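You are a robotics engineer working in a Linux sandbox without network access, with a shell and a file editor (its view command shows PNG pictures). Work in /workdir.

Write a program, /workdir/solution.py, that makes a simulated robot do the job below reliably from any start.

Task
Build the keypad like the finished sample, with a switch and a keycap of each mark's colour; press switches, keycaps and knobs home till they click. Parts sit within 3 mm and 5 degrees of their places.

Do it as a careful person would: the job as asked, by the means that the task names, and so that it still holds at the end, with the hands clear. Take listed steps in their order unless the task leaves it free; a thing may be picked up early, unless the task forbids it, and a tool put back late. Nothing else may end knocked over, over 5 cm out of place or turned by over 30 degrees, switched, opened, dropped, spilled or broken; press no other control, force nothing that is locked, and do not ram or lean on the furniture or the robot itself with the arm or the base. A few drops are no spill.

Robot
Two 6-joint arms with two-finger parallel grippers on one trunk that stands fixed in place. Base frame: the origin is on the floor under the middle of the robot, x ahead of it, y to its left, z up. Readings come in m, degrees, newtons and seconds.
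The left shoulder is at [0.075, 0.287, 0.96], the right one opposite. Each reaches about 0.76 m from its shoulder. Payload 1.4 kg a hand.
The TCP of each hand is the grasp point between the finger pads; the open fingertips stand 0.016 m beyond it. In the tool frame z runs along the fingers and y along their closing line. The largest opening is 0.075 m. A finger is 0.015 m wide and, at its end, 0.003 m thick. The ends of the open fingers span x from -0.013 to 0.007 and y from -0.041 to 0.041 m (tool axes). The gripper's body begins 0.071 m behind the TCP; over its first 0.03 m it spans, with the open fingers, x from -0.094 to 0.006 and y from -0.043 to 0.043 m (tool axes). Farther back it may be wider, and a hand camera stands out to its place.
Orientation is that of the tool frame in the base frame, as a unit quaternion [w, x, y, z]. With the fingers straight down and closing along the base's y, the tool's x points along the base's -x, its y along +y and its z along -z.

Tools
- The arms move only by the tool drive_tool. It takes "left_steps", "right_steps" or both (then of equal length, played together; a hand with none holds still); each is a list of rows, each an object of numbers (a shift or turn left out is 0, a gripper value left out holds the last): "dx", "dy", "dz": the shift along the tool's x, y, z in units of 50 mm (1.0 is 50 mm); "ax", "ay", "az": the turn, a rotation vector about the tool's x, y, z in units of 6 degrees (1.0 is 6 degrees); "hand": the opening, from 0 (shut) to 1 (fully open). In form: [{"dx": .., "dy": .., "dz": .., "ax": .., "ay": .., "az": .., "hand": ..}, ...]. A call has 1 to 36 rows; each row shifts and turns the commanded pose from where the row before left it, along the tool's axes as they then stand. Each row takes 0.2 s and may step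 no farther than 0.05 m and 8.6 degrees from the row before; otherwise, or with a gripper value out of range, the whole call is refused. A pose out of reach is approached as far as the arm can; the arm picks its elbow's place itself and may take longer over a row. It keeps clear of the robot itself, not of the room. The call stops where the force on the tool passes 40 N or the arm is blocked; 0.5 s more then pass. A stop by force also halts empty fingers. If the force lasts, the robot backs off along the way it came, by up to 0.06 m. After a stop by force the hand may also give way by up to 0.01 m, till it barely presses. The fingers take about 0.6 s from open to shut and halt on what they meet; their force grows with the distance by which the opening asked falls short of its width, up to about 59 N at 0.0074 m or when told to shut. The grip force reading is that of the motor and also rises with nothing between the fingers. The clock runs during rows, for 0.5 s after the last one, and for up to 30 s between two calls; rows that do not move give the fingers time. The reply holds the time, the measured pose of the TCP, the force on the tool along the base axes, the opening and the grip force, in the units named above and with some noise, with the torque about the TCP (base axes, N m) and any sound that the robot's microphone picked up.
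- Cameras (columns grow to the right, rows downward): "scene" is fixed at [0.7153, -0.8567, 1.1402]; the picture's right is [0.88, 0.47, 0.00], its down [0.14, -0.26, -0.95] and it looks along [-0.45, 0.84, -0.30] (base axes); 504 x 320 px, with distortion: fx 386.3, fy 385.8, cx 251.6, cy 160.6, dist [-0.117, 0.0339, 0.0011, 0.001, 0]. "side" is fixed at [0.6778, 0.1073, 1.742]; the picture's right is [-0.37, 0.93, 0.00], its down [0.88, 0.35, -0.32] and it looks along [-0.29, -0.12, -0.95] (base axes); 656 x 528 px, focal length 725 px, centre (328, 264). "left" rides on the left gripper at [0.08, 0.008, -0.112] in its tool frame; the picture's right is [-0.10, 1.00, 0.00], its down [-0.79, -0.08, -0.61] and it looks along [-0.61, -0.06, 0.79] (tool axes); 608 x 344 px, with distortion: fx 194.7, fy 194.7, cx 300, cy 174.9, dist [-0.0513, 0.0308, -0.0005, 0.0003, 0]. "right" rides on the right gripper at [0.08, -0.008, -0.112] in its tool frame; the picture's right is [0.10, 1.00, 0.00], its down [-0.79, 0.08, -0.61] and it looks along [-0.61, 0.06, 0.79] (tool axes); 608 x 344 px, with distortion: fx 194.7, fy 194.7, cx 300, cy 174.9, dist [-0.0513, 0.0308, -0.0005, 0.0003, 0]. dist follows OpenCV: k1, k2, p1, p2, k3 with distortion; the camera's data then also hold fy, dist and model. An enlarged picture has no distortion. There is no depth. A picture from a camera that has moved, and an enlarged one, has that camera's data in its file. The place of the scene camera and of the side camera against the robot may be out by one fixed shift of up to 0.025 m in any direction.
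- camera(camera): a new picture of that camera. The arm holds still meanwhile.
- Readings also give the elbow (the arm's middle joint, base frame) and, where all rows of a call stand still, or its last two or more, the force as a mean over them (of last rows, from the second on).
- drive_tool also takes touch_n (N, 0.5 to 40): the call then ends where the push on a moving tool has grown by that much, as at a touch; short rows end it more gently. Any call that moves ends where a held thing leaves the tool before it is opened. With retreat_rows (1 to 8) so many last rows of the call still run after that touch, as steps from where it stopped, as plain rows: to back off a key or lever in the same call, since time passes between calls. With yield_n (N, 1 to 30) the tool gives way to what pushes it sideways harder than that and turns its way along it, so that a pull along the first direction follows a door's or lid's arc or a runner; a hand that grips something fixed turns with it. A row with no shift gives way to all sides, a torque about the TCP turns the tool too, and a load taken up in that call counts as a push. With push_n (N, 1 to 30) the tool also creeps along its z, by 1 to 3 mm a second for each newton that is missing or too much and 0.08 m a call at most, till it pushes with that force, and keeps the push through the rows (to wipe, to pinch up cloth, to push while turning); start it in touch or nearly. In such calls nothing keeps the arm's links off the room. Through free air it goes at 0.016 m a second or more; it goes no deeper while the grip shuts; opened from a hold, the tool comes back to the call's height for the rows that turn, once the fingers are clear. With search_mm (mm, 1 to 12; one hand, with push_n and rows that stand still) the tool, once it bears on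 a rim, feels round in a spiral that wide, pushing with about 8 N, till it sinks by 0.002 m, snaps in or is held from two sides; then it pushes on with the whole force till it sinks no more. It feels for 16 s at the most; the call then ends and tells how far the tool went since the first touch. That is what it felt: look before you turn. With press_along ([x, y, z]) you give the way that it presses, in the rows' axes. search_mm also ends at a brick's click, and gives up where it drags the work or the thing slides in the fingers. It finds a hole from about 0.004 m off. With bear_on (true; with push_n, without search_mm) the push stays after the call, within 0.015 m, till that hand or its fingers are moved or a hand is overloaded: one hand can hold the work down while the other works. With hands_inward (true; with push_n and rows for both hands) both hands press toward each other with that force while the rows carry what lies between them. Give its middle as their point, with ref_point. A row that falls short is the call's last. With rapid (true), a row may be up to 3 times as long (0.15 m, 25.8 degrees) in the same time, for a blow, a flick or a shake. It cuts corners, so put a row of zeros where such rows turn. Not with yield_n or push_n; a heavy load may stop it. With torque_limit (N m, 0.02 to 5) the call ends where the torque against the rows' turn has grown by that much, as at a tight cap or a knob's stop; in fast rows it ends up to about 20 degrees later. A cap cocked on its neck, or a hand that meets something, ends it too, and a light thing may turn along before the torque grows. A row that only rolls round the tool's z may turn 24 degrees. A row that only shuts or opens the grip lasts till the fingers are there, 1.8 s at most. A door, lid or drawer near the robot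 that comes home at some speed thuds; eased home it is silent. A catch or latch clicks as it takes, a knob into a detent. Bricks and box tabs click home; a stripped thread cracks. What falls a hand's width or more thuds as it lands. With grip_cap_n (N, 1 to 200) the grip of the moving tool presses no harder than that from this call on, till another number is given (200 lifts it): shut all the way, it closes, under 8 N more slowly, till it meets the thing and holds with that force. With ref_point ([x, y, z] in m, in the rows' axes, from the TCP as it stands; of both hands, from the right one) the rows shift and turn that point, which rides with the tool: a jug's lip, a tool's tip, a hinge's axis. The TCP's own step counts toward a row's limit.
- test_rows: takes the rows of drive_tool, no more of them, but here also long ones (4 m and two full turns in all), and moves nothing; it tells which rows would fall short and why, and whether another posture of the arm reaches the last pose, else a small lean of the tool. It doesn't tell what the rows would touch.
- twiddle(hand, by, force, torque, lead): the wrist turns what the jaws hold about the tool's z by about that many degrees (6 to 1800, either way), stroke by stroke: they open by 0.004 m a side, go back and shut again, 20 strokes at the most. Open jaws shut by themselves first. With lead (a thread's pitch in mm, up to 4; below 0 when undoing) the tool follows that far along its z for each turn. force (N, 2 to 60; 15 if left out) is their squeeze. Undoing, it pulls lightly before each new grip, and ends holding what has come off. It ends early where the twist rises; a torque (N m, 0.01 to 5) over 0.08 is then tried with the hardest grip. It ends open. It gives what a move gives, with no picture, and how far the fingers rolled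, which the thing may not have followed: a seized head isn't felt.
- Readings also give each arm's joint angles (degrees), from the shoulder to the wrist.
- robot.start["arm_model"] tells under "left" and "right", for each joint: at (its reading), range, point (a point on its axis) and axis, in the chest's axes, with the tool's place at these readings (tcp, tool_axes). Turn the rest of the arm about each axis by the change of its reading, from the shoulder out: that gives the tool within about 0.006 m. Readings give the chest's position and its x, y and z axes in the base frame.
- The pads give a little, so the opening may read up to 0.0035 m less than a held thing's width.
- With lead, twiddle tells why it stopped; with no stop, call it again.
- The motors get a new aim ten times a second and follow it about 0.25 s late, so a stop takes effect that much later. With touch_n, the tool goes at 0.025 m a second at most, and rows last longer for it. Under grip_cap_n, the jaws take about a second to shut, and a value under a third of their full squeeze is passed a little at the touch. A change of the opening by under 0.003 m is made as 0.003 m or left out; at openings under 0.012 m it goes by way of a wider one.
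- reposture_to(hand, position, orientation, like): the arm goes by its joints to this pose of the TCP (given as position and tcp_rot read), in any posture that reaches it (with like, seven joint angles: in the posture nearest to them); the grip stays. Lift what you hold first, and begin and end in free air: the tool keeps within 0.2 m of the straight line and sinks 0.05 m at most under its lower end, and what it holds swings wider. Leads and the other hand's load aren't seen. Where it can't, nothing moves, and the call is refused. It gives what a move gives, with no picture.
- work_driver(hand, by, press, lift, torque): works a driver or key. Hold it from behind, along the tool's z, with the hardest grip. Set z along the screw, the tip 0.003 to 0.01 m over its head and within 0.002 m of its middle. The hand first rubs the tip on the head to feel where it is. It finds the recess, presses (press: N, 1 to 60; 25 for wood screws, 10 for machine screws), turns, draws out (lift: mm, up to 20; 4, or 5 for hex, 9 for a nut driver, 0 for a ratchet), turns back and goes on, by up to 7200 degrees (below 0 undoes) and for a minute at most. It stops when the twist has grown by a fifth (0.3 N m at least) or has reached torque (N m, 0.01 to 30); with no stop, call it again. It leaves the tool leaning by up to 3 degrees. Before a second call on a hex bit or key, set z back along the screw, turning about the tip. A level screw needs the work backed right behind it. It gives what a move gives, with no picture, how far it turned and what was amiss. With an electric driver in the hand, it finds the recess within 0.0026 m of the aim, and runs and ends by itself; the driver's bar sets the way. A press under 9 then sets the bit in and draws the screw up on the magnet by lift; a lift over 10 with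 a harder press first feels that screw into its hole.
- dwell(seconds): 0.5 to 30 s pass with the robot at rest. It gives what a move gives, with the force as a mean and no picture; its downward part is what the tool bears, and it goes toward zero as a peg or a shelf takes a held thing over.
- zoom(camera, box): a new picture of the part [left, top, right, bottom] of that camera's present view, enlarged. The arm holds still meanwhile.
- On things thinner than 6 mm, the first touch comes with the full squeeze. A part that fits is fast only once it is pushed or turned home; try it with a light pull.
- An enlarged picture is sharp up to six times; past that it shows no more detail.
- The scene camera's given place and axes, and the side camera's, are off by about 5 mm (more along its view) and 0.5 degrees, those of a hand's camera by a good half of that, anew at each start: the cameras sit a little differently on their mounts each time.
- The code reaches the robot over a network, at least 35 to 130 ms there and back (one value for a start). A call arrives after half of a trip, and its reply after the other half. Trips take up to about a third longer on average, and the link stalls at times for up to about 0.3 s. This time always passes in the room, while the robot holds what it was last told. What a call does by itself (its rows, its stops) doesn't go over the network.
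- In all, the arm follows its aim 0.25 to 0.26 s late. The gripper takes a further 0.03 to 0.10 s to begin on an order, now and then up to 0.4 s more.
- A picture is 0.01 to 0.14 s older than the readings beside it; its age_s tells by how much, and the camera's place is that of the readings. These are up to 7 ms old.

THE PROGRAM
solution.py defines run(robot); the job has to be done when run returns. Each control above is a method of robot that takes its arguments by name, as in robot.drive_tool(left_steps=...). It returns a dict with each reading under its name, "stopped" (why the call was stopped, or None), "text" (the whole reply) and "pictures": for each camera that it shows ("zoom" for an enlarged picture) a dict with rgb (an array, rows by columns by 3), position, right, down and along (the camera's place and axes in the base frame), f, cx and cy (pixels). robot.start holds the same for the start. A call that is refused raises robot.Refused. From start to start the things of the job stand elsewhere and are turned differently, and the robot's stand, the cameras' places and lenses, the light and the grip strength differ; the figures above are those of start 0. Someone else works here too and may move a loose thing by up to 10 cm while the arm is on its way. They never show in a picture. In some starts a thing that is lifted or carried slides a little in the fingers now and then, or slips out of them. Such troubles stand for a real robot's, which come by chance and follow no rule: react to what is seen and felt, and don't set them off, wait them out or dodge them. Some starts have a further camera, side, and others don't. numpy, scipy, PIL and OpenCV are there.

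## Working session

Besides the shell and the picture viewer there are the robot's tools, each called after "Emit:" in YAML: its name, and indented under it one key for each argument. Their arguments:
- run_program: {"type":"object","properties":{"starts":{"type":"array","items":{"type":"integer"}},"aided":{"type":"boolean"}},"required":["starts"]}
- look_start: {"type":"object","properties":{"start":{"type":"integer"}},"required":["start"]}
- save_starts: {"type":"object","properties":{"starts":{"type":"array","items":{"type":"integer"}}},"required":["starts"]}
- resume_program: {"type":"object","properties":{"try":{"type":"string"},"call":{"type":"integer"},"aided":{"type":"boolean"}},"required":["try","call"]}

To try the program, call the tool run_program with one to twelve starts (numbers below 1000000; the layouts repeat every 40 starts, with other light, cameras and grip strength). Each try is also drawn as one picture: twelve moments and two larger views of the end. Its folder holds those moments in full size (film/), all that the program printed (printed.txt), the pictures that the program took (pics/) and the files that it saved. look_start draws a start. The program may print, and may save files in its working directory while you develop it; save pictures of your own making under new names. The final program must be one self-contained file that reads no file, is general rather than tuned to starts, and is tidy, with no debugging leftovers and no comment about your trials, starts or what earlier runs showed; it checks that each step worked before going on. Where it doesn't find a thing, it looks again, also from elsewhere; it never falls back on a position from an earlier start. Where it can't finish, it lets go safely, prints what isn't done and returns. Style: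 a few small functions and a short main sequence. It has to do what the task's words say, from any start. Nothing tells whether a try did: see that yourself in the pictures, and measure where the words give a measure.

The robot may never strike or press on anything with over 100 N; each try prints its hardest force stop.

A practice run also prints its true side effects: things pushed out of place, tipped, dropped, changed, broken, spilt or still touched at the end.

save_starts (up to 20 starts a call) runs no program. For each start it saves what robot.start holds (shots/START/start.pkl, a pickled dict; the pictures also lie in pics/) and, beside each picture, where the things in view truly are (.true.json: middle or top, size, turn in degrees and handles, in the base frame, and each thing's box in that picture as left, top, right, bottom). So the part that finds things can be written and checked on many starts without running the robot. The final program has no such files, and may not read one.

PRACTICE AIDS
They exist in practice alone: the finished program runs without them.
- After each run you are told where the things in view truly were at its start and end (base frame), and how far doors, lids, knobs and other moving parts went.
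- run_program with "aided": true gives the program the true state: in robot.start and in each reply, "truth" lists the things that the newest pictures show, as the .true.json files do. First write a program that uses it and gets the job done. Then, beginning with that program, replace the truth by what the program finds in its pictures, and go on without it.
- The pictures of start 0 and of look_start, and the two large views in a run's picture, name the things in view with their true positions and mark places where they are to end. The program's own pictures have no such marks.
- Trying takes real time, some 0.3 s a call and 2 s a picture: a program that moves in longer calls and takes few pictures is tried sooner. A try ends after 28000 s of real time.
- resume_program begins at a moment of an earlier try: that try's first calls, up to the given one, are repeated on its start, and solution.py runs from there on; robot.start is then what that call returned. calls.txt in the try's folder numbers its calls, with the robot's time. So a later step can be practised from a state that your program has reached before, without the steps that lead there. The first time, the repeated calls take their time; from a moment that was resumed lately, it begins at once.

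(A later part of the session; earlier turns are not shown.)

```bash
cd /workdir/dev/src; cat a_head.py b_view.py
```

```text
"""Builds the keypad with two arms, guided by the cameras on their wrists.

Things are found by fitting the edges of their shapes to the pictures. The hand, the part in it and
the seat are measured in one and the same picture, so the errors of the arm's readings drop out.
"""
import copy
from contextlib import contextmanager, suppress
from dataclasses import dataclass
from functools import cached_property
from itertools import product

import cv2
import numpy as np
from scipy.optimize import linear_sum_assignment
from scipy.spatial import ConvexHull
from scipy.spatial.transform import Rotation

MM = 0.001
DEG = np.pi / 180
UP = np.array([0.0, 0.0, 1.0])
TABLE = 0.75
HUES = {"red": 2, "orange": 28, "yellow": 53, "green": 130, "blue": 216, "purple": 268}


class Setback(Exception):
    """A step did not work out, and the part has to be begun anew."""


# ---------------------------------------------------------------- poses and shapes

def rot(vector):
    return cv2.Rodrigues(np.array(vector, float))[0]


def rotvec(R):
    return Rotation.from_matrix(R).as_rotvec()


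def norm(vector):
    return np.linalg.norm(vector, axis=-1)


class Pose:
    def __init__(self, p=(0, 0, 0), R=np.eye(3)):
        self.p, self.R = np.array(p, float), np.array(R, float)

    def __matmul__(self, other):
        if isinstance(other, Pose):
            return Pose(self @ other.p, self.R @ other.R)
        return np.asarray(other) @ self.R.T + self.p

    @property
    def inv(self):
        return Pose(-self.R.T @ self.p, self.R.T)

    @property
    def yaw(self):
        return np.arctan2(self.R[1, 0], self.R[0, 0])

    @property
    def lean(self):
        return np.arccos(min(1.0, self.R[2, 2]))

    def moved(self, shift):
        return Pose(self.p + shift, self.R)

    def raised(self, height):
        return self.moved(height * UP)

    def turned(self, yaw):
        return Pose(self.p, self.R @ rot(yaw * UP))


def flat(x, y, z, yaw=0.0):
    return Pose((x, y, z), rot(yaw * UP))


def apart(a, b):
    return norm((a.p - b.p)[:2])


def turn_between(a, b):
    return norm(rotvec(a.R @ b.R.T))


def glide(start, end, pace, turn):
    """Poses that lead from one pose to another, in steps of at most so many metres and radians."""
    step = start.inv @ end
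    n = int(max(norm(step.p) / pace, norm(rotvec(step.R)) / turn)) + 1
    return [start @ Pose(step.p * k, rot(rotvec(step.R) * k)) for k in np.arange(1, n + 1) / n]


def ring(hx, hy, z, r=0.0, x=0.0, y=0.0):
    """Corners of a level rectangle with half sides hx and hy, rounded by r."""
    arc = np.linspace(0, np.pi / 2, 7 if r else 1)
    return [(x + a * (hx - r + r * np.cos(t)), y + b * (hy - r + r * np.sin(t)), z)
            for a, b, t in product((-1, 1), (-1, 1), arc)]


class Solid:
    """The convex hull of points given in millimetres. A shape is a list of solids."""

    def __init__(self, *rings, crease=25):
        self.points = np.unique(np.vstack(rings).round(4), axis=0) * MM
        hull = ConvexHull(self.points)
        face, corner = np.nonzero(hull.neighbors > np.arange(len(hull.neighbors))[:, None])
        sides = hull.equations[np.c_[face, hull.neighbors[face, corner]]]
        ends = self.points[hull.simplices[face[:, None], (corner[:, None] + [1, 2]) % 3]]
        bend = np.arccos(np.clip((sides[:, 0, :3] * sides[:, 1, :3]).sum(1), -1, 1)) / DEG
        self.sides, self.ends, self.sharp = sides[bend > 0.01], ends[bend > 0.01], bend[bend > 0.01] > crease
        self.planes = np.unique(hull.equations.round(7), axis=0)

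    def at(self, pose):
        solid, back = copy.copy(self), np.vstack([np.c_[pose.inv.R, pose.inv.p], [0, 0, 0, 1]])
        solid.points, solid.ends = pose @ self.points, pose @ self.ends
        solid.sides, solid.planes = self.sides @ back, self.planes @ back
        return solid

    def edges(self, eye):
        facing = (self.sides @ np.r_[eye, 1] > 0).sum(1)
        return self.ends[(facing == 1) | (facing == 2) & self.sharp]

    def hides(self, eye, points, grow):
        slope = (points - eye) @ self.planes[:, :3].T + 1e-12
        cut = (grow - self.planes @ np.r_[eye, 1]) / slope
        return np.where(slope < 0, cut, 0).max(1) < np.where(slope > 0, cut, 1).min(1).clip(None, 1)

    def clearance(self, points):
        return (points @ self.planes[:, :3].T + self.planes[:, 3]).max(-1)


def placed(shape, pose):
    return [solid.at(pose) for solid in shape]


def prism(hx, hy, z0, z1, r=0.0, x=0.0, y=0.0):
    return Solid(ring(hx, hy, z0, r, x, y), ring(hx, hy, z1, r, x, y))


def patch(hx, hy, z, r=0.0, x=0.0, y=0.0):
    return Solid(ring(hx, hy, z - 0.02, r, x, y), ring(hx, hy, z, r, x, y), crease=180)


def fingers(opening):
    corners = [(7, 0, 15.3), (7, 2.8, 15.3), (-5, 0, 15.3), (-5, 2.8, 15.3), (6.3, 1.4, 16), (6.3, 2.1, 16),
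               (-4.3, 1.4, 16), (-4.3, 2.1, 16), (7, 0, -6), (7, 6.5, -6), (-27.5, 0, -6), (-27.5, 6.5, -6)]
    return [Solid([(x, side * (y + opening / MM / 2), z) for x, y, z in corners], crease=180) for side in (-1, 1)]


SOCKETS = (np.arange(6) - 2.5) * 19.05
POSTS = (-76.0, 76.0)
CASE_FOOT = TABLE + 2 * MM
MARKS = [patch(7.04, 4.55, 14, x=x, y=-16.48) for x in SOCKETS]
CASE = ([prism(93.05, 24.05, 0, 14, 4.2)] + MARKS + [patch(7.17, 7.17, 14, x=x) for x in SOCKETS]
        + [Solid(ring(7.05, 0.01, 3.86, x=x, y=-24.05), ring(7.05, 0.01, 10.06, x=x, y=-24.05), crease=180)
           for x in SOCKETS]
        + [Solid(ring(3, 3, 14, 3, x), ring(3, 3, 32.3, 3, x), ring(1.9, 1.9, 33.4, 1.9, x)) for x in POSTS])


@dataclass(eq=False)
class Kind:
    """A sort of part. Lengths are in metres, heights are counted from the part's foot."""
    name: str
    shape: list
    turns: int      # in how many ways round it fits
    width: float    # between the fingers
    height: float
    grip: float     # height of the fingertips on it
    home: float = 0.0    # height of its foot in the case, once it is home
    rim: float = 0.0     # how far above home it comes to rest if it misses its seat
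    plunge: float = 0.0  # how far it may be lowered beyond that without being pressed
    clicks: bool = True
    case: Pose = None    # for the case taken by a post: the case's own frame

    @cached_property
    def points(self):
        return np.vstack([solid.points for solid in self.shape])

    @property
    def large(self):
        return self.name in ("bezel", "case")


WELL = patch(3.6, 3.6, 11.22)
SWITCH = Kind("switch", [prism(6.92, 6.92, 0.55, 5),
                         Solid(ring(7.8, 7.8, 5), ring(7.8, 7.8, 7), ring(6.62, 6.62, 11.2), crease=10),
                         WELL, prism(2.05, 0.68, 11.2, 15.05), prism(0.68, 2.05, 11.2, 15.05)],
              4, 0.0156, 0.015, 0.0048, 0.0094, 0.0050, 0.006)
KEYCAP = Kind("keycap", [Solid(ring(9, 9, 0, 1.3), ring(8.72, 8.72, 4.2, 1.5), ring(7.22, 7.22, 9.5, 1.7), crease=40)],
              4, 0.018, 0.0095, 0.0028, 0.0204, 0.0042, 0.006)
BEZEL = Kind("bezel", [prism(93, 24, 0, 8, 4.2), patch(58.4, 10.33, 8, 1.5)] + [patch(3.4, 3.4, 8, 3.4, x) for x in POSTS],
             2, 0.048, 0.008, 0.0025, 0.014, 0.0194, 0.010, clicks=False)
KNOB = Kind("knob", [Solid(ring(9.98, 9.98, 0.49, 9.98), ring(9.98, 9.98, 15.18, 9.98), ring(9.42, 9.42, 16.11, 9.42),
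                           crease=50)],
            24, 0.020, 0.016, 0.0055, 0.022, 0.0114, 0.009)
SEATS = [(kind, flat(x * MM, 0, kind.home))
         for kind, places in ((SWITCH, SOCKETS), (KEYCAP, SOCKETS), (BEZEL, [0]), (KNOB, POSTS)) for x in places]
FRAME = ([prism(93, 6.83, 0, 8, y=y) for y in (-17.17, 17.17)] + [prism(17.3, 24, 0, 8, x=x) for x in (-75.7, 75.7)])
SAMPLE = CASE + [solid for kind, seat in SEATS if kind is not SWITCH for solid in placed(kind.shape, seat)]


# ---------------------------------------------------------------- pictures

def grain(image, blur):
    """The direction of the edge at each pixel, as a vector of the doubled angle."""
    gx, gy = (cv2.Sobel(image, -1, i, 1 - i) / 8 for i in (1, 0))
    xx, xy, yy = ((a * b).sum(2) for a, b in ((gx, gx), (gx, gy), (gy, gy)))
    return cv2.GaussianBlur(np.dstack([xx - yy, 2 * xy]) / (xx + yy + 4.0 ** 2)[..., None], (0, 0), blur)


def stencil(pixels, normals):
    """What grain() gives for an outline, and the pixel of its upper left corner."""
    pixels = pixels.round().astype(int)
    corner = pixels.min(0)
    image = np.zeros((*(pixels.max(0) - corner + 1)[::-1], 2), np.float32)
    nx, ny = normals.T
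    np.add.at(image, tuple((pixels - corner).T[::-1]), np.c_[nx * nx - ny * ny, 2 * nx * ny] / len(pixels))
    return image, corner


def hue_gap(a, b):
    return np.abs((a - b + 180) % 360 - 180)


class View:
    """A picture without distortion. Its screens are solids known to stand in the line of sight."""

    def __init__(self, picture, pose, screens=()):
        self.rgb, self.pose, self.screens = picture["rgb"], pose, list(screens)
        self.f, self.centre = picture["f"], np.array([picture["cx"], picture["cy"]]) - 0.5
        self.size = np.array(self.rgb.shape[1::-1])

    @cached_property
    def smooth(self):
        return cv2.GaussianBlur(self.rgb.astype(np.float32), (0, 0), 0.8)

    @cached_property
    def grain(self):
        return grain(self.smooth, 1.5)

    @cached_property
    def hues(self):
        """The hue of each pixel under white light; NaN where it has hardly any colour."""
        pixels = self.smooth[::4, ::4].reshape(-1, 3) + 4
        cast = np.median(pixels / pixels.mean(1, keepdims=True), axis=0).astype(np.float32)
        hue, saturation, value = cv2.split(cv2.cvtColor(self.smooth / cast.clip(0.85, 1.15), cv2.COLOR_RGB2HSV))
        return np.where((saturation > 0.33) & (saturation * value > 20), hue, np.nan)

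    def pixel(self, points):
        v = self.pose.inv @ points
        return v[..., :2] / np.maximum(v[..., 2:], MM) * self.f + self.centre

    def ground(self, pixel, height):
        ray = self.pose.R @ np.r_[pixel - self.centre, self.f]
        return self.pose.p + ray * (height - self.pose.p[2]) / min(ray[2], -1.0)

    def scale(self, point):
        return self.f / max((self.pose.inv @ point)[2], 0.07)

    def shows(self, points, border=3):
        pixels = self.pixel(points)
        seen = np.all((pixels > border) & (pixels < self.size - 1 - border), axis=1)
        for solid in self.screens:
            seen[seen] = ~solid.hides(self.pose.p, points[seen], 0.5 * MM)
        return seen

    def outline(self, shape, pose, step=4.0):
        """Points on the visible edges of a shape, in its own frame, with their normals in the picture."""
        eye = pose.inv @ self.pose.p
        ends = np.vstack([solid.edges(eye) for solid in shape] + [np.zeros((1, 2, 3))])
        span = np.diff(self.pixel(pose @ ends), axis=1)[:, 0]
        length = np.minimum(norm(span), 2000) + 1e-9
        total = np.r_[0, np.cumsum(length)]
        at = np.arange(step / 2, total[-1], step)
        k = np.searchsorted(total, at) - 1
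        points = ends[k, 0] + (ends[k, 1] - ends[k, 0]) * ((at - total[k]) / length[k])[:, None]
        seen = self.shows(pose @ points)
        for solid in shape:
            seen[seen] = ~solid.hides(eye, points[seen], -0.04 * MM)
        return points[seen], (span[k, ::-1] * [1, -1] / norm(span[k])[:, None])[seen]

    def align(self, shape, poses, reach):
        """Of the poses, each slid by up to so many pixels, the one whose outline suits the picture best."""
        field = cv2.copyMakeBorder(self.grain, *[reach] * 4, cv2.BORDER_CONSTANT)
        best, found = -1.0, poses[0]
        for pose in poses:
            points, normals = self.outline(shape, pose)
            if len(points) < 12:
                continue
            pixels = self.pixel(pose @ points)
            image, (x, y) = stencil(pixels, normals)
            window = field[y:y + image.shape[0] + 2 * reach, x:x + image.shape[1] + 2 * reach]
            _, score, _, at = cv2.minMaxLoc(cv2.matchTemplate(window, image, cv2.TM_CCORR))
            if score > best:
                a, b = (np.r_[pixels.mean(0) - self.centre + slide, self.f] for slide in (0, np.array(at) - reach))
                best, found = score, self.pose @ Pose(R=rot(np.cross(a / norm(a), b / norm(b)))) @ self.pose.inv @ pose
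        return found

    def nearest_edges(self, pixels, normals, reach):
        """How far along each normal the next edge lies, and how clear it is (0 to 1)."""
        steps = np.arange(-reach - 2, reach + 3)
        across, along = pixels[:, None] + steps[:, None] * normals[:, None], normals[:, None, ::-1] * [1, -1]
        profile = sum(cv2.remap(self.smooth, (across + k * along).astype(np.float32), None, cv2.INTER_LINEAR,
                                borderMode=cv2.BORDER_REPLICATE) for k in (-2, 0, 2)) / 3
        slope = norm(profile[:, 2:] - profile[:, :-2])
        before, peak, after = slope[:, :-2], slope[:, 1:-1], slope[:, 2:]
        clear = peak ** 2 / (peak ** 2 + 10 ** 2) * ((peak >= before) & (peak > after))
        pick = np.arange(len(pixels)), np.argmax(clear * peak ** 0.3 * np.exp(-(steps[2:-2] / reach) ** 2), axis=1)
        fine = 0.5 * (before - after)[pick] / np.minimum((before + after - 2 * peak)[pick], -1e-6)
        return steps[2:-2][pick[1]] + fine.clip(-1, 1), clear[pick]

    def refine(self, shape, prior, shift, turn, reaches=(8, 6, 4, 3, 2)):
        """Draws a shape onto the edges in the picture, allowing for about that much shift and turn.

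        Returns the pose and the share of the outline that lies on an edge.
        """
        pose, stiffness = prior, np.diag(np.r_[shift * np.ones(3), turn * np.ones(3)] ** -2)
        for reach in reaches:
            points, normals = self.outline(shape, pose)
            if len(points) < 12:
                return prior, 0.0
            pixels = self.pixel(pose @ points)
            offset, clear = self.nearest_edges(pixels, normals, reach)
            edges = pixels + offset[:, None] * normals
            for _ in range(3):
                local, drift = self.pose.inv @ pose, prior.inv @ pose
                v = local @ points
                miss = ((edges - self.pixel(pose @ points)) * normals).sum(1)
                pull = np.c_[normals, -(normals * v[:, :2]).sum(1) / v[:, 2]] * (self.f / v[:, 2:]) @ local.R
                J = np.c_[pull, np.cross(points, pull)]
                weighted = J.T * (clear / (1 + (5 * miss / reach) ** 2) / 0.8 ** 2)
                step = np.linalg.solve(weighted @ J + stiffness,
                                       weighted @ miss - stiffness @ np.r_[drift.p, rotvec(drift.R)])
                pose = pose @ Pose(step[:3], rot(step[3:]))
        return pose, float(np.mean(clear * (np.abs(miss) < 1)))

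    def backing(self, shape, pose):
        """The share of a shape's outline that lies on an edge."""
        points, normals = self.outline(shape, pose, 1.5)
        if not len(points):
            return 0.0
        offset, clear = self.nearest_edges(self.pixel(pose @ points), normals, 2)
        return float(np.mean(clear * (np.abs(offset) < 1.2)))

    def mask(self, shape, pose):
        image = np.zeros(self.rgb.shape[:2], np.uint8)
        for solid in shape:
            corners = self.pixel(pose @ solid.points).clip(-5000, 5000).round().astype(np.int32)
            cv2.fillConvexPoly(image, cv2.convexHull(corners), 1)
        return image > 0

    def hue(self, shape, pose):
        """The prevailing hue within a shape's outline; NaN if most of it has none."""
        hues = self.hues[self.mask(shape, pose)]
        if np.isfinite(hues).sum() < max(4, 0.25 * len(hues)):
            return np.nan
        return float(np.nanmedian((hues + 40) % 360) - 40)
```

```bash
cd /workdir/dev/src; cat c_find.py d_arm.py
```

```text
# ---------------------------------------------------------------- finding things

@dataclass(eq=False)
class Part:
    kind: Kind
    colour: str
    pose: Pose
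    quality: float


AREA = np.array([[0.18, -0.48], [0.74, 0.62]])


def slab_outlines(view, cell=2.5 * MM):
    """Places on the table, as (x, y, yaw), where the picture hints at the outline of a keypad."""
    xs, ys = np.meshgrid(np.arange(*AREA[:, 0], cell), np.arange(*AREA[:, 1], cell))
    points = np.dstack([xs, ys, np.full_like(xs, TABLE + 0.014)])
    seen = view.shows(points.reshape(-1, 3), 6).reshape(xs.shape)
    x, y, w, h = cv2.boundingRect(seen.astype(np.uint8))
    xs, ys, points, seen = (a[y:y + max(h, 1), x:x + max(w, 1)] for a in (xs, ys, points, seen))
    top = cv2.remap(view.smooth, view.pixel(points).astype(np.float32), None, cv2.INTER_LINEAR)
    field = cv2.copyMakeBorder(grain(top, 1.2) * seen[..., None], *[50] * 4, cv2.BORDER_CONSTANT)
    rim = np.array([(x, 24 * s, 0, 1) for x in range(-90, 91, 3) for s in (-1, 1)]
                   + [(93 * s, y, 1, 0) for y in np.arange(-21, 22, 1.5) for s in (-1, 1)])
    best, yaws = np.zeros(xs.shape), np.zeros(xs.shape)
    for yaw, scale in product(np.arange(0, 180, 5) * DEG, (0.92, 1.0, 1.08)):
        R = rot(yaw * UP)[:2, :2]
        image, (x, y) = stencil(rim[:, :2] @ R.T * scale * MM / cell, rim[:, 2:] @ R.T)
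        score = cv2.matchTemplate(field, image, cv2.TM_CCORR)[50 + y:, 50 + x:][:xs.shape[0], :xs.shape[1]]
        yaws[score > best], best = yaw, np.maximum(best, score)
    for _ in range(8):
        at = np.unravel_index(best.argmax(), best.shape)
        if best[at] < 0.2:
            break
        yield xs[at], ys[at], yaws[at]
        best[np.hypot(xs - xs[at], ys - ys[at]) < 0.02] = 0


def coloured(view, pose):
    """Whether several colours show within the outline of a keypad."""
    hues = view.hues[view.mask([prism(58, 24, 0, 20)], pose)]
    shown = [np.sum(hue_gap(hues, hue) < 12) > 12 * (view.scale(pose.p) * MM) ** 2 for hue in HUES.values()]
    return sum(shown) >= 4


def find_slabs(view, shapes):
    """The best fit in a picture, as (pose, quality), of each of the named shapes that it shows."""
    fits = []
    for (x, y, yaw), (name, shape) in product(slab_outlines(view), shapes.items()):
        for half_turn in (0,) if name == "bezel" else (0, np.pi):
            guess = flat(x, y, CASE_FOOT, yaw + half_turn)
            pose = view.align(shape, [guess.turned(k * DEG) for k in (-3, 0, 3)], 14)
            pose, quality = view.refine(shape, pose, 0.015, 3 * DEG, (10, 8, 6, 4, 3, 2))
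            if abs(pose.p[2] - TABLE) < 0.04 and pose.lean < 9 * DEG and (name == "bezel") != coloured(view, pose):
                fits.append((quality * view.shows(pose @ shape[0].points + 0.015 * UP).mean() ** 0.3, name, pose))
    found = {}
    for quality, name, pose in sorted(fits, key=lambda fit: -fit[0]):
        if quality > 0.5 and name not in found and all(apart(pose, other) > 0.045 for other, _ in found.values()):
            found[name] = pose, quality
    return found


def colour_spots(view, covered):
    """Places on the table where the picture shows a patch of colour of about a part's size."""
    hues = np.where(covered, np.nan, view.hues)
    spots = []
    for hue, spread in ((0, 14), (42, 28), (134, 45), (218, 25), (268, 25)):
        mask = cv2.morphologyEx((hue_gap(hues, hue) <= spread).astype(np.uint8), cv2.MORPH_CLOSE, np.ones((3, 3)))
        _, _, stats, middles = cv2.connectedComponentsWithStats(mask)
        for (_, _, w, h, area), middle in zip(stats[1:], middles[1:]):
            spot = view.ground(middle, TABLE + 0.007)
            scale = view.scale(spot) * MM
            inside = np.all((spot[:2] > AREA[0]) & (spot[:2] < AREA[1]))
            if inside and area > max(20, 35 * scale ** 2) and max(w, h) < 70 * scale:
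                spots.append(spot)
    return spots


def doubt(kind):
    """How far a standing part may be turned from where it is expected, about its three axes."""
    return np.array([1.2, 1.2, 0.01 if kind is KNOB else 4]) * DEG


def identify(view, spot):
    """The part that stands at a spot of colour, if any. A switch is told by the well in its top."""
    fits = []
    for kind in (SWITCH, KEYCAP, KNOB):
        yaws = [0] if kind is KNOB else np.arange(0, 90, 9) * DEG
        reach = int(9 * MM * view.scale(spot)) + 2
        pose = view.align(kind.shape, [flat(*spot[:2], TABLE, yaw) for yaw in yaws], reach)
        pose, quality = view.refine(kind.shape, pose, 0.01, doubt(kind), (6, 4, 3, 2) if reach > 20 else (4, 3, 2))
        hue = view.hue(kind.shape, pose)
        if quality < 0.4 or np.isnan(hue) or kind is KNOB and not 28 < hue < 52:
            continue
        colour = "brass" if kind is KNOB else min(HUES, key=lambda name: hue_gap(HUES[name], hue))
        part = Part(kind, colour, pose, quality * min(1.0, view.scale(spot) / 2500) ** 0.5)
        if kind is not SWITCH:
            fits.append(part)
        elif view.backing([WELL], pose) > 0.55:
            return part
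    return max(fits, key=lambda part: part.quality, default=None)


def find_parts(view, covered):
    parts = []
    found = filter(None, (identify(view, spot) for spot in colour_spots(view, covered)))
    for part in sorted(found, key=lambda part: -part.quality):
        if all(apart(part.pose, other.pose) > 0.014 for other in parts):
            parts.append(part)
    return parts



# ---------------------------------------------------------------- the arms

BASES = {"left": np.array([0.06, 0.3, 0.96]), "right": np.array([0.06, -0.3, 0.96])}
STIFFNESS = np.array([80, 80, 80, 10, 10, 10.0])
TIP = np.array([6.3, 0, 15.7]) * MM
FULL_OPENING = 0.075
CLEAR = TABLE + 0.065


def tool(heading, tilt):
    """The hand's axes with the fingers down, then swung by tilt towards the heading."""
    return rot(heading * UP) @ rot([0, -tilt, 0]) @ np.diag([-1.0, 1, -1])


def joints_for(side, pose):
    wrist = pose @ [-0.044, 0, -0.1662] - BASES[side]
    swing = np.arctan2(wrist[1], wrist[0])
    R = rot(-swing * UP) @ pose.R
    yaw, pitch = np.arcsin(np.clip(R[1, 2], -1, 1)), np.arctan2(-R[2, 2], R[0, 2])
    across = (rot([0, pitch, 0]) @ rot(yaw * UP)).T @ R[:, 1]
    out, up = np.hypot(*wrist[:2]) - 0.02 - 0.074 * np.cos(pitch), wrist[2] + 0.074 * np.sin(pitch)
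    upper, fore, span = 0.264, np.hypot(0.245, 0.06), np.hypot(out, up)
    shoulder = np.pi / 2 - np.arctan2(up, out) - corner_angle(upper, span, fore)
    elbow = np.pi - corner_angle(upper, fore, span) + np.arctan2(0.06, 0.245)
    roll = np.arctan2(across[2], across[1])
    return np.array([swing, shoulder, elbow, pitch - shoulder - elbow + np.pi / 2, yaw, roll])


def corner_angle(a, b, opposite):
    return np.arccos(np.clip((a * a + b * b - opposite * opposite) / (2 * a * b), -1, 1))


def pose_for(side, q):
    pose = Pose(BASES[side])
    for turn, link in (([0, 0, q[0]], [0.02, 0, 0]), ([0, q[1], 0], [0, 0, 0.264]),
                       ([0, q[2] - np.pi / 2, 0], [0.245, 0, 0.06]), ([0, q[3], 0], [0.074, 0, 0]),
                       ([0, 0, q[4]], [0, 0, 0]), ([q[5], 0, 0], [0.1662, 0, -0.044])):
        pose = pose @ Pose(R=rot(turn)) @ Pose(link)
    return pose @ Pose(R=rot([0, np.pi / 2, 0]))


class Arm:
    """One arm. aim is the commanded pose, tcp the one that is read, hand the best guess at the true one."""

    def __init__(self, robot, side):
        self.robot, self.side = robot, side
        self.skew, self.lag = Pose(), np.array([0, 0, -4 * MM, 0, 0, 0])
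        self.holding, self.held, self.clicks, self.parked = None, None, 0, False
        self.read(robot.start)
        self.aim = self.tcp
        self.lens = picture = robot.start["pictures"][side]
        axes = Rotation.from_matrix(np.array([picture["right"], picture["down"], picture["along"]]).T)
        self.mount = self.tcp.inv @ Pose(picture["position"], axes.as_matrix())

    def read(self, reply):
        w, x, y, z = reply[self.side + "_tcp_rot"]
        self.tcp = Pose(reply[self.side + "_position"], Rotation.from_quat([x, y, z, w]).as_matrix())
        self.opening, self.joints = reply[self.side + "_width"], list(reply[self.side + "_joint angles"])
        self.clicks += any(word in str(reply.get("heard")) for word in ("snap", "click"))

    @property
    def hand(self):
        return self.tcp @ self.skew

    def send(self, rows):
        reply = self.robot.drive_tool(**{self.side + "_steps": rows})
        self.read(reply)
        self.parked = False
        if reply["stopped"]:
            self.aim = self.tcp
        return not reply["stopped"]

    def drive(self, path, rest=1, opening=None):
        """Leads the aim through the poses. False if the arm was stopped on the way."""
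        rows = []
        for pose in path:
            for goal in glide(self.aim, pose, 0.045, 0.14):
                row, self.aim = self.aim.inv @ goal, goal
                values = np.r_[row.p / 0.05, rotvec(row.R) / (6 * DEG)].tolist()
                rows.append(dict(zip(("dx", "dy", "dz", "ax", "ay", "az"), values)))
        rows += [{"dx": 0.0} for _ in range(rest)]
        if opening is not None:
            rows[0]["hand"] = min(1.0, opening / FULL_OPENING)
        finished = all(self.send(rows[k:k + 36]) for k in range(0, len(rows), 36))
        if self.holding and self.opening < 0.4 * self.holding.kind.width:
            self.holding = None
            raise Setback("it slipped out of the fingers")
        return finished

    def grip(self, opening):
        self.send([{"hand": min(1.0, opening / FULL_OPENING)}])

    def lift(self, height, pace=0.012):
        return self.drive(glide(self.aim, self.aim.raised(height), pace, 1))

    def bottom(self, tcp):
        """The height of the lowest point of the fingers and of what they hold."""
        points = np.vstack([TIP, self.held @ self.holding.kind.points]) if self.holding else TIP[None]
        return (tcp @ self.skew @ points)[:, 2].min()

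    def rise(self, level=CLEAR):
        if self.bottom(self.tcp) < level - 0.008:
            self.lift(level + 4 * MM - self.bottom(self.aim))

    def travel(self, hand, opening=None):
        """Rises clear of the things on the table, then swings the joints to a pose in free air."""
        goal = hand @ self.skew.inv
        for _ in range(4):
            self.rise(min(CLEAR, self.bottom(goal)) if apart(goal, self.tcp) < 0.03 else CLEAR)
            start, end = joints_for(self.side, self.aim), joints_for(self.side, goal)
            n = int(max(np.abs(end - start).max() / 0.09, norm(goal.p - self.aim.p) / 0.03)) + 1
            floors = np.linspace(self.bottom(self.aim), self.bottom(goal), n + 1)[1:]
            path = [pose_for(self.side, q) for q in np.linspace(start, end, n + 1)[1:]]
            path = [pose.raised(max(0, z - self.bottom(pose))) for pose, z in zip(path, floors)]
            if self.drive(path, 2, opening) and self.on_aim():
                return
        raise Setback("the arm does not get there")

    def on_aim(self):
        """Whether the hand is where it was sent. If not, the aim is set anew to where it is."""
        if norm(self.aim.p - self.tcp.p) < 0.02 and turn_between(self.aim, self.tcp) < 7 * DEG:
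            return True
        self.aim = self.tcp
        x, y, z, w = Rotation.from_matrix(self.tcp.R).as_quat().tolist()
        with suppress(self.robot.Refused):
            self.read(self.robot.reposture_to(hand=self.side, position=self.tcp.p.tolist(), orientation=[w, x, y, z],
                                              like=self.joints))
        return False

    def approach(self, hand):
        """Comes down on a pose, always by the same loop, so that the joints lag by the same amount."""
        goal = hand @ self.skew.inv
        end = Pose(goal.p + self.lag[:3], rot(self.lag[3:]) @ goal.R)
        sideways = rot(joints_for(self.side, end)[0] * UP)[:, 1]
        loop = ((10, 26), (10, 26), (4, 25), (0, 22), (0, 17), (0, 12), (0, 8), (0, 4), (0, 0))
        out = [self.aim.raised(h) for h in (0.012, 0.024)] if self.aim.p[2] < end.p[2] + 0.02 else []
        self.drive(out + [end.moved((side * sideways + up * UP) * MM) for side, up in loop])

    def learn(self, gain, touching=False):
        """Takes note of how far the last approach ended from its aim."""
        lag = np.r_[self.aim.p - self.tcp.p, rotvec(self.aim.R @ self.tcp.R.T)]
        self.lag += gain * (lag - self.lag) * ([1, 1, 0, 0, 0, 0] if touching else 1)

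    def yielding(self, force):
        """How far the joints give when the fingertips bear on something with a force."""
        q = joints_for(self.side, self.tcp)
        here = pose_for(self.side, q) @ TIP
        return np.array([(pose_for(self.side, q + d) @ TIP - here) @ force / 1e-6 for d in np.eye(6) * 1e-6]) / STIFFNESS

    def press(self, newtons, rub=0.0):
        """Presses straight down on what the hand touches, circling by rub, and lets off again."""
        start, q, give = self.aim, joints_for(self.side, self.aim), self.yielding(-newtons * UP)
        give *= min(1.0, 0.14 / norm(pose_for(self.side, q + give).p - self.tcp.p))
        ramp = [pose_for(self.side, q + give * k) for k in (0.15, 0.3, 0.45, 0.6, 0.75, 0.9, 1)]
        circle = [ramp[-1].moved(rot(k * UP)[:, 0] * rub) for k in range(13 if rub else 2)]
        if not self.drive(ramp + circle + ramp[::-2] + [start], rest=0):
            self.aim = self.tcp

    def look(self, point, zoom):
        camera = self.hand @ self.mount
        whole = View(self.lens, camera)
        half = whole.size / zoom / 2
        middle = np.clip(whole.pixel(point), half, whole.size - half)
        reply = self.robot.zoom(camera=self.side, box=np.r_[middle - half, middle + half].tolist())
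        if self.side + "_position" in reply:
            self.read(reply)
        return View(reply["pictures"]["zoom"], self.hand @ self.mount, placed(fingers(self.opening), self.hand))

    def level(self, pose):
        """Corrects the hand's tilt so that a thing seen at a pose lies level. Returns the correction."""
        fix = Pose(self.tcp.p, rot(np.cross(pose.R[:, 2], UP))) @ Pose(-self.tcp.p)
        skew = self.tcp.R.T @ fix.R @ self.hand.R
        if norm(rotvec(skew)) > 10 * DEG:
            return Pose()
        self.skew = Pose(R=skew)
        return fix

    def find_fingers(self):
        """Where the camera sees the fingers in the hand's frame, and how well."""
        view, shape = self.look(self.hand @ [0, 0, 0.008], 6), fingers(self.opening)
        view.screens = []
        guesses = [self.hand.moved((self.hand.p - view.pose.p) * k) for k in np.linspace(-0.06, 0.06, 17)]
        pose, quality = view.refine(shape, view.align(shape, guesses, 60), 0.003, 0.05 * DEG, (4, 3, 2))
        return self.hand.inv @ pose.p, quality
```

```bash
cd /workdir/dev/src; cat e_bench.py f_plan.py
```

```text
# ---------------------------------------------------------------- what is where

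STATIONS = [("left", 0.45, 0.11), ("left", 0.48, 0.36), ("left", 0.30, 0.36), ("left", 0.30, 0.10),
            ("right", 0.46, -0.16), ("right", 0.30, -0.17),
            ("right", 0.38, -0.03), ("right", 0.48, -0.04), ("right", 0.52, -0.29), ("right", 0.38, -0.31),
            ("left", 0.38, 0.02), ("left", 0.38, 0.24), ("left", 0.52, 0.21), ("left", 0.39, 0.48)]
FIRST_ROUND = 6
FOOTPRINT = np.array([(x, y, 0) for x in np.linspace(-93, 93, 7) for y in (-24, 24)]) * MM


def track(view, shape, pose, reach, turn=0, sway=3 * DEG):
    """Finds a thing again that is expected within some metres and degrees of a pose."""
    guesses = [pose.turned(k * DEG) for k in range(-turn, turn + 1, 2)]
    guess = view.align(shape, guesses, int(reach * view.scale(pose.p)) + 4)
    if not turn:
        guess = Pose(guess.p, pose.R)
    return view.refine(shape, guess, 0.01, np.array([sway, sway, 3 * DEG]))


def distance(points, side):
    return norm((points - BASES[side])[..., :2])


def nearest_side(point):
    return min(BASES, key=lambda side: distance(point, side))


def box(kind):
    return prism(93 if kind is BEZEL else kind.width / MM / 2, kind.width / MM / 2, -20, kind.height / MM)


class Bench:
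    """The arms, and what is known about the things on the table."""

    def __init__(self, robot):
        self.robot, self.arms = robot, {side: Arm(robot, side) for side in BASES}
        self.loose, self.fitted = [], []
        self.case = self.sample = self.site = None
        self.sureness = {"case": 0.0, "sample": 0.0}
        self.mark_hues = [[] for _ in MARKS]
        self.colours = self.extent = None
        self.lost_at = np.array([0.45, 0.0])

    @property
    def keypad(self):
        return CASE + [solid for kind, pose in self.fitted for solid in placed(kind.shape, pose)]

    @property
    def clicks(self):
        return sum(arm.clicks for arm in self.arms.values())

    def use(self, side):
        for arm in self.arms.values():
            if arm.side != side:
                self.park(arm)
        return self.arms[side]

    def park(self, arm):
        if not arm.parked:
            arm.travel(Pose((0.27, 1.55 * BASES[arm.side][1], 0.95), tool(0, 0)))
            arm.parked = True

    def slabs(self):
        return [(name, shape, pose) for name, shape, pose in
                (("case", self.keypad, self.case), ("sample", SAMPLE, self.sample)) if pose]

    def obstacles(self, but=None, case=True):
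        solids = [box(part.kind).at(part.pose) for part in self.loose if part is not but]
        solids += [prism(96, 27, -20, 42).at(self.sample)] if self.sample else []
        solids += [prism(3, 3, 0, 33.4, x=x).at(self.case) for x in POSTS]
        if case:
            solids += placed([prism(93, 24, -20, 14)] + [box(kind).at(pose) for kind, pose in self.fitted], self.case)
        return solids

    def outside(self, points):
        """How far points lie beyond the part of the table on which things were seen."""
        return np.maximum(self.extent[0] - points[..., :2], points[..., :2] - self.extent[1]).max(-1)

    def known(self, kind, colour):
        return [part for part in self.loose if (part.kind, part.colour) == (kind, colour)]

    def best(self, kind, colour):
        return max(self.known(kind, colour), key=lambda part: part.quality, default=None)

    def note(self, part):
        """Enters a sighting, unless a better one of the same part is there."""
        twins = [other for other in self.loose if (other.kind is BEZEL) == (part.kind is BEZEL) and (
            apart(other.pose, part.pose) < (0.03 if (other.kind, other.colour) == (part.kind, part.colour) else 0.012))]
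        if all(other.quality < part.quality for other in twins):
            self.loose = [other for other in self.loose if other not in twins] + [part]

    def scan_slabs(self, arm, view):
        shapes = {"case": self.keypad, "sample": SAMPLE, "bezel": BEZEL.shape}
        found = find_slabs(view, shapes)
        if not found:
            return
        pose, quality = max(found.values(), key=lambda fit: fit[1])
        fix = arm.level(pose) if quality > 0.65 else Pose()
        view.pose, view.screens = fix @ view.pose, placed(view.screens, fix)
        for name, (pose, quality) in found.items():
            pose = fix @ pose
            if any(other != name and apart(pose, at) < 0.045 and self.sureness[other] > quality
                   for other, _, at in self.slabs()):
                continue
            if name == "bezel":
                self.note(Part(BEZEL, "white", pose, 0.7 * quality))
            elif quality > self.sureness[name]:
                self.sureness[name] = quality
                setattr(self, name, pose)
            if name == "case" and quality > 0.6:
                for hues, hue in zip(self.mark_hues, mark_hues(view, pose)):
                    hues += [hue] if np.isfinite(hue) else []

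    def scan_parts(self, view, afresh=False):
        """Enters the small parts in a picture; afresh, it first forgets those that it should show."""
        covered = np.zeros(view.rgb.shape[:2], bool)
        for _, shape, pose in self.slabs():
            fit, quality = track(view, shape, pose, 0.025, 4)
            covered |= view.mask(shape, fit if quality > 0.5 else pose)
        if afresh:
            self.loose = [part for part in self.loose if part.kind is BEZEL
                          or not view.shows(part.pose.p[None], 0.015 * view.scale(part.pose.p))[0]]
        for part in find_parts(view, covered):
            self.note(part)
        for _, _, pose in self.slabs():
            self.loose = [part for part in self.loose if part.quality > 0.6
                          or np.any(np.abs(pose.inv @ part.pose.p)[:2] > (0.098, 0.030))]

    def visit(self, station):
        side, x, y = station
        arm, tilt = self.use(side), max(0.0, distance(np.array([x, y, 0]), side) - 0.34) * 3.0
        arm.travel(Pose((x, y, 0.92), tool(0, tilt)), None if arm.holding else 0.05)
        view = arm.look(arm.hand @ [0.08, 0, 0.2], 1.7)
        self.scan_slabs(arm, view)
        self.scan_parts(view)
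        return arm

    def search(self, found, near):
        """Looks from station after station, the nearest first, until something is found."""
        for station in sorted(STATIONS, key=lambda station: norm(station[1:] - near[:2] - [0.03, 0])):
            if found():
                break
            self.visit(station)
        return found()

    def lose_case(self):
        self.lost_at, self.case, self.sureness["case"] = self.case.p, None, 0.0

    def find_case(self):
        if not self.search(lambda: self.case, self.lost_at):
            raise Setback("the case is not to be seen")

    def locate(self, kind, colour):
        self.find_case()
        if not self.search(lambda: self.best(kind, colour), self.lost_at):
            raise Setback("it is not to be seen")
        return self.best(kind, colour)


def mark_hues(view, case):
    seen = view.shows(case @ [mark.points.mean(0) for mark in MARKS], 8)
    return [view.hue([mark], case) if shown else np.nan for mark, shown in zip(MARKS, seen)]


def survey(bench):
    """Maps the table, finds each camera's place on its hand and reads the colours of the marks."""
    offsets = {side: [] for side in BASES}
    for k, station in enumerate(STATIONS):
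        if k >= FIRST_ROUND and bench.case and bench.sample and all(bench.mark_hues):
            break
        arm = bench.visit(station)
        offsets[arm.side].append(arm.find_fingers())
    for side, fits in offsets.items():
        best = max(quality for _, quality in fits)
        offset = np.median([offset for offset, quality in fits if quality >= 0.75 * best], axis=0)
        bench.arms[side].mount = Pose(-offset) @ bench.arms[side].mount
    if not bench.case or sum(not hues for hues in bench.mark_hues) > 1:
        raise Setback("the case and its marks are not to be seen")
    gaps = [[np.sum(hue_gap(np.array(hues), hue)) for hue in HUES.values()] for hues in bench.mark_hues]
    bench.colours = [list(HUES)[k] for k in linear_sum_assignment(gaps)[1]] * 2 + ["white", "brass", "brass"]
    points = [pose @ corner for _, _, pose in bench.slabs() for corner in FOOTPRINT]
    points += [part.pose.p for part in bench.loose if part.quality > 0.45]
    bench.extent = np.min(points, axis=0)[:2], np.max(points, axis=0)[:2]


# ---------------------------------------------------------------- choosing a grasp

HOVER = 0.058
BULK = np.array([(x, y, z) for x, z in ((103, -93), (119, -117), (63, -120)) for y in (-28, 0, 28)]
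                + [(x, y, -66) for x in (-98, -45, 8) for y in (-46, 0, 46)]) * MM


@dataclass
class Grasp:
    cost: float
    arm: Arm
    part: Part
    pose: Pose      # of the part as it lies, turned so that the fingers close along its y
    hand: Pose      # in the frame of that pose
    target: Pose    # of that pose: in the case's frame for a seat, in the base frame for a stop on the table
    stop: bool


def hand_on(kind, tilt, shift=0.0):
    """The hand's pose on a part, closing along the part's y."""
    R, side = tool(0, tilt), 1 if tilt >= 0 else -1
    lowest = np.array([1 + 5.3 * side, 0, 15.7]) * MM
    return Pose([-shift - side * 5.5 * MM * np.cos(tilt) ** 6, 0, kind.grip] - R @ lowest, R)


def opening_for(kind):
    return kind.width + (0.016 if kind.large else 0.011)


def finger_points(opening):
    return np.array([(7 - u * (12 + 22.5 * v), side * (opening / MM / 2 + w * (2.8 + 3.7 * v)), 15.5 - 21.5 * v)
                     for u, v, w, side in product((0, 0.5, 1), np.linspace(0, 1, 5), (0, 1), (-1, 1))]) * MM


def effort(arm, hand, pads, obstacles):
    """A cost that grows as the joints near their limits and as the hand comes close to things."""
    q = np.array([joints_for(arm.side, hand.raised(h) @ arm.skew.inv) for h in (0, HOVER)]).T / DEG
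    spare = np.array([(q[2] - 30) / 20, (88 - abs(q[3])) / 8, (118 - abs(q[5])) / 10, (116 - q[1]) / 8]).min(1)
    points = hand @ np.vstack([BULK, pads])
    room = np.array([solid.clearance(points) for solid in obstacles] + [np.ones(len(points))])
    room[-1, :len(BULK)] = points[:len(BULK), 2] - TABLE
    crowding = np.maximum(0, 5 * MM - room.min(1)) / (2.5 * MM)
    return 25 * np.sum(np.maximum(0, 1 - spare) ** 2) + np.sum(np.minimum(crowding, 6) ** 2)


def grasps(bench, part, targets, stop):
    """The best way to take a part to one of the targets for each arm and tilt, with the cost of its second half."""
    kind, pads = part.kind, finger_points(opening_for(part.kind))
    around, at_target = bench.obstacles(part), bench.obstacles(part, case=stop)
    tilts = np.arange(-24 if kind is BEZEL else 0, 46, 4) * DEG
    poses = [part.pose.turned(turn) for turn in turns(kind)]
    for arm, tilt, shift in product(bench.arms.values(), tilts, (0.015, 0.035) if kind is BEZEL else (0,)):
        hand = hand_on(kind, tilt, shift)
        picks = [effort(arm, pose @ hand, pads, around) + 0.2 * turn_between(pose @ hand, arm.hand) for pose in poses]
        places = [effort(arm, (target if stop else bench.case @ target) @ hand, pads, at_target) + extra
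                  for target, extra in targets]
        place = min(places) + (0.15 if stop else 0.8) * (tilt / (10 * DEG)) ** 2
        yield Grasp(min(picks) + place + 0.3 * arm.parked, arm, part, poses[np.argmin(picks)], hand,
                    targets[np.argmin(places)][0], stop), place


def turns(kind):
    return np.arange(kind.turns) * 2 * np.pi / kind.turns


def table_grid():
    xs, ys = np.meshgrid(np.arange(*AREA[:, 0], 0.01), np.arange(*AREA[:, 1], 0.01))
    return np.c_[xs.ravel(), ys.ravel(), np.full(xs.size, TABLE)]


def grasp_aside(bench, part, side):
    """A grasp that takes a part to an empty place on the table, within easy reach of an arm."""
    spots, goal = table_grid(), bench.site or bench.case
    obstacles = bench.obstacles(part) + [prism(104, 35, -30, 30).at(goal)]
    room = np.min([solid.clearance(spots + 0.004 * UP) for solid in obstacles], axis=0)
    cost = 30 * np.maximum(0, (0.125 if part.kind.large else 0.042) - room) + 0.1 * norm(spots - goal.p)
    cost += 60 * np.maximum(0, bench.outside(spots) + (0.05 if part.kind.large else 0.02))
    for arm in (side, nearest_side(part.pose.p)):
        cost += 2 * np.maximum(0, distance(spots, arm) - 0.42)
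    targets = [(flat(*spots[cost.argmin()], yaw * DEG), 0) for yaw in range(-90, 91, 30)]
    return min((grasp for grasp, _ in grasps(bench, part, targets, stop=True)), key=lambda grasp: grasp.cost)


def choose_grasp(bench, part, seat, may_stop):
    """A grasp for the way to the seat, or for a stop on the table if a new grip there is much better."""
    beside = any(kind is part.kind and apart(pose, seat) < 0.025 for kind, pose in bench.fitted)
    between = beside * (30 if part.kind is KEYCAP else 4)
    targets = [(seat.turned(turn), between * abs(np.sin(turn))) for turn in turns(part.kind)]
    ways = list(grasps(bench, part, targets, stop=False))
    direct = min((grasp for grasp, _ in ways), key=lambda grasp: grasp.cost)
    ideal, least = min(ways, key=lambda way: way[1])
    if not may_stop or direct.cost < least + 4:
        return direct
    detour = grasp_aside(bench, part, ideal.arm.side)
    return detour if detour.cost + least + 4 < direct.cost else direct


def strain(points, easy):
    """For each arm, a cost that grows as points lie beyond a distance that is easy to reach."""
    reach = np.array([distance(points, side) for side in BASES])
    return (np.maximum(0, np.maximum(reach - easy, 0.26 - reach)) / 0.035) ** 2


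def in_the_way(bench, centres, R):
    """For each loose part, whether it lies where the case would stand at each of the centres."""
    return np.array([(np.abs((part.pose.p - centres) @ R)[..., :2] < (0.123, 0.054)).all(-1) & (not part.kind.large)
                     for part in bench.loose])


def assembly_cost(bench, centres, R):
    """How hard it is to bring all parts to their seats, with the case at each of the centres."""
    total = 0
    for (kind, seat), colour in zip(SEATS, bench.colours):
        fitting = strain(centres + R @ seat.p, 0.45)
        part = bench.best(kind, colour)
        picking = strain(part.pose.p, 0.48)[:, None] if part else np.zeros((2, 1))
        total += np.minimum((fitting + picking).min(0), fitting.min(0) + picking.min(0) + 1.5)
    return total


def work_site(bench):
    """The place on the table where the case is best worked on; None if that is where it stands."""
    case, centres = bench.case, table_grid() + (CASE_FOOT - TABLE) * UP
    fixed = [prism(112, 62, -30, 42).at(bench.sample)] if bench.sample else []
    fixed += [prism(108, 46, -30, 30).at(part.pose) for part in bench.loose if part.kind.large]
    best, site = assembly_cost(bench, case.p[None], case.R)[0] - 8, None
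    for turn in np.arange(-90, 91, 15) * DEG:
        R = rot((case.yaw + turn) * UP)
        rims = centres[:, None] + FOOTPRINT @ R.T
        cost = assembly_cost(bench, centres, R) + 4 * in_the_way(bench, centres, R).sum(0) + turn ** 2
        cost += np.min([strain(case @ (x * MM, 0, 0), 0.52)[:, None] + strain(centres + R[:, 0] * x * MM, 0.48)
                        for x in POSTS], axis=(0, 1))
        cost[bench.outside(rims).max(1) > -0.008] = np.inf
        for solid in fixed:
            cost[solid.clearance(rims).min(1) < 0] = np.inf
        if cost.min() < best:
            best, site = cost.min(), Pose(centres[cost.argmin()], R)
    return site


def grasp_case(bench):
    """A grasp on one of the case's posts that takes it to the work site."""
    ways, pads = [], finger_points(0.022)
    around = bench.obstacles(case=False)[:-len(POSTS)]
    for x, heading in product(POSTS, np.arange(0, 360, 15) * DEG):
        frame = flat(x * MM, 0, 0, heading)
        kind = Kind("case", placed(CASE, frame.inv), 1, 0.006, 0.033, 0.018, case=frame.inv)
        part = Part(kind, "grey", bench.case @ frame, 1.0)
        for arm, tilt in product(bench.arms.values(), np.arange(0, 46, 5) * DEG):
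            hand = hand_on(kind, tilt)
            cost = 0.3 * (tilt / (10 * DEG)) ** 2 + 3 * np.cos(heading) ** 2
            for case in (bench.case, bench.site):
                cost += effort(arm, case @ frame @ hand, pads, around + [prism(3, 3, 0, 33.4, x=-x).at(case)])
            ways.append(Grasp(cost, arm, part, part.pose, hand, bench.site @ frame, True))
    return min(ways, key=lambda grasp: grasp.cost)


def case_route(bench, kind, start, goal):
    """Poses on the way of the carried case that keep it off the sample."""
    corners = ((start.p + goal.p) / 2, (goal.p[0], start.p[1]), (start.p[0], goal.p[1]))
    stops = [flat(*corner[:2], start.p[2], pose.yaw) for corner in corners for pose in (start, goal)]
    routes = [glide(start, stop, 0.016, 3 * DEG) + glide(stop, goal, 0.016, 3 * DEG) for stop in stops]
    if not bench.sample:
        return routes[2]
    sample = prism(96, 27, -200, 200).at(bench.sample)
    return max(routes, key=lambda route: min(0.04, *(sample.clearance(pose @ kind.case @ FOOTPRINT).min() for pose in route)))


def choose_poke(bench, point):
    """The arm, and the hand's pose in the case's frame, that suit best for pressing on a point of the case."""
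    obstacles, ways = bench.obstacles(case=False), []
    for arm, swerve, tilt in product(bench.arms.values(), range(-45, 46, 15), range(8, 46, 4)):
        reach = bench.case @ point - BASES[arm.side]
        R = tool(np.arctan2(reach[1], reach[0]) + swerve * DEG - bench.case.yaw, tilt * DEG)
        hand = Pose(point - R @ (TIP - [1.5 * MM, 0, 0]), R)
        cost = effort(arm, bench.case @ hand, np.zeros((0, 3)), obstacles) + 0.3 * (tilt / 10) ** 2 + abs(swerve) / 15
        ways.append((cost, arm, hand))
    return min(ways, key=lambda way: way[0])[1:]
```

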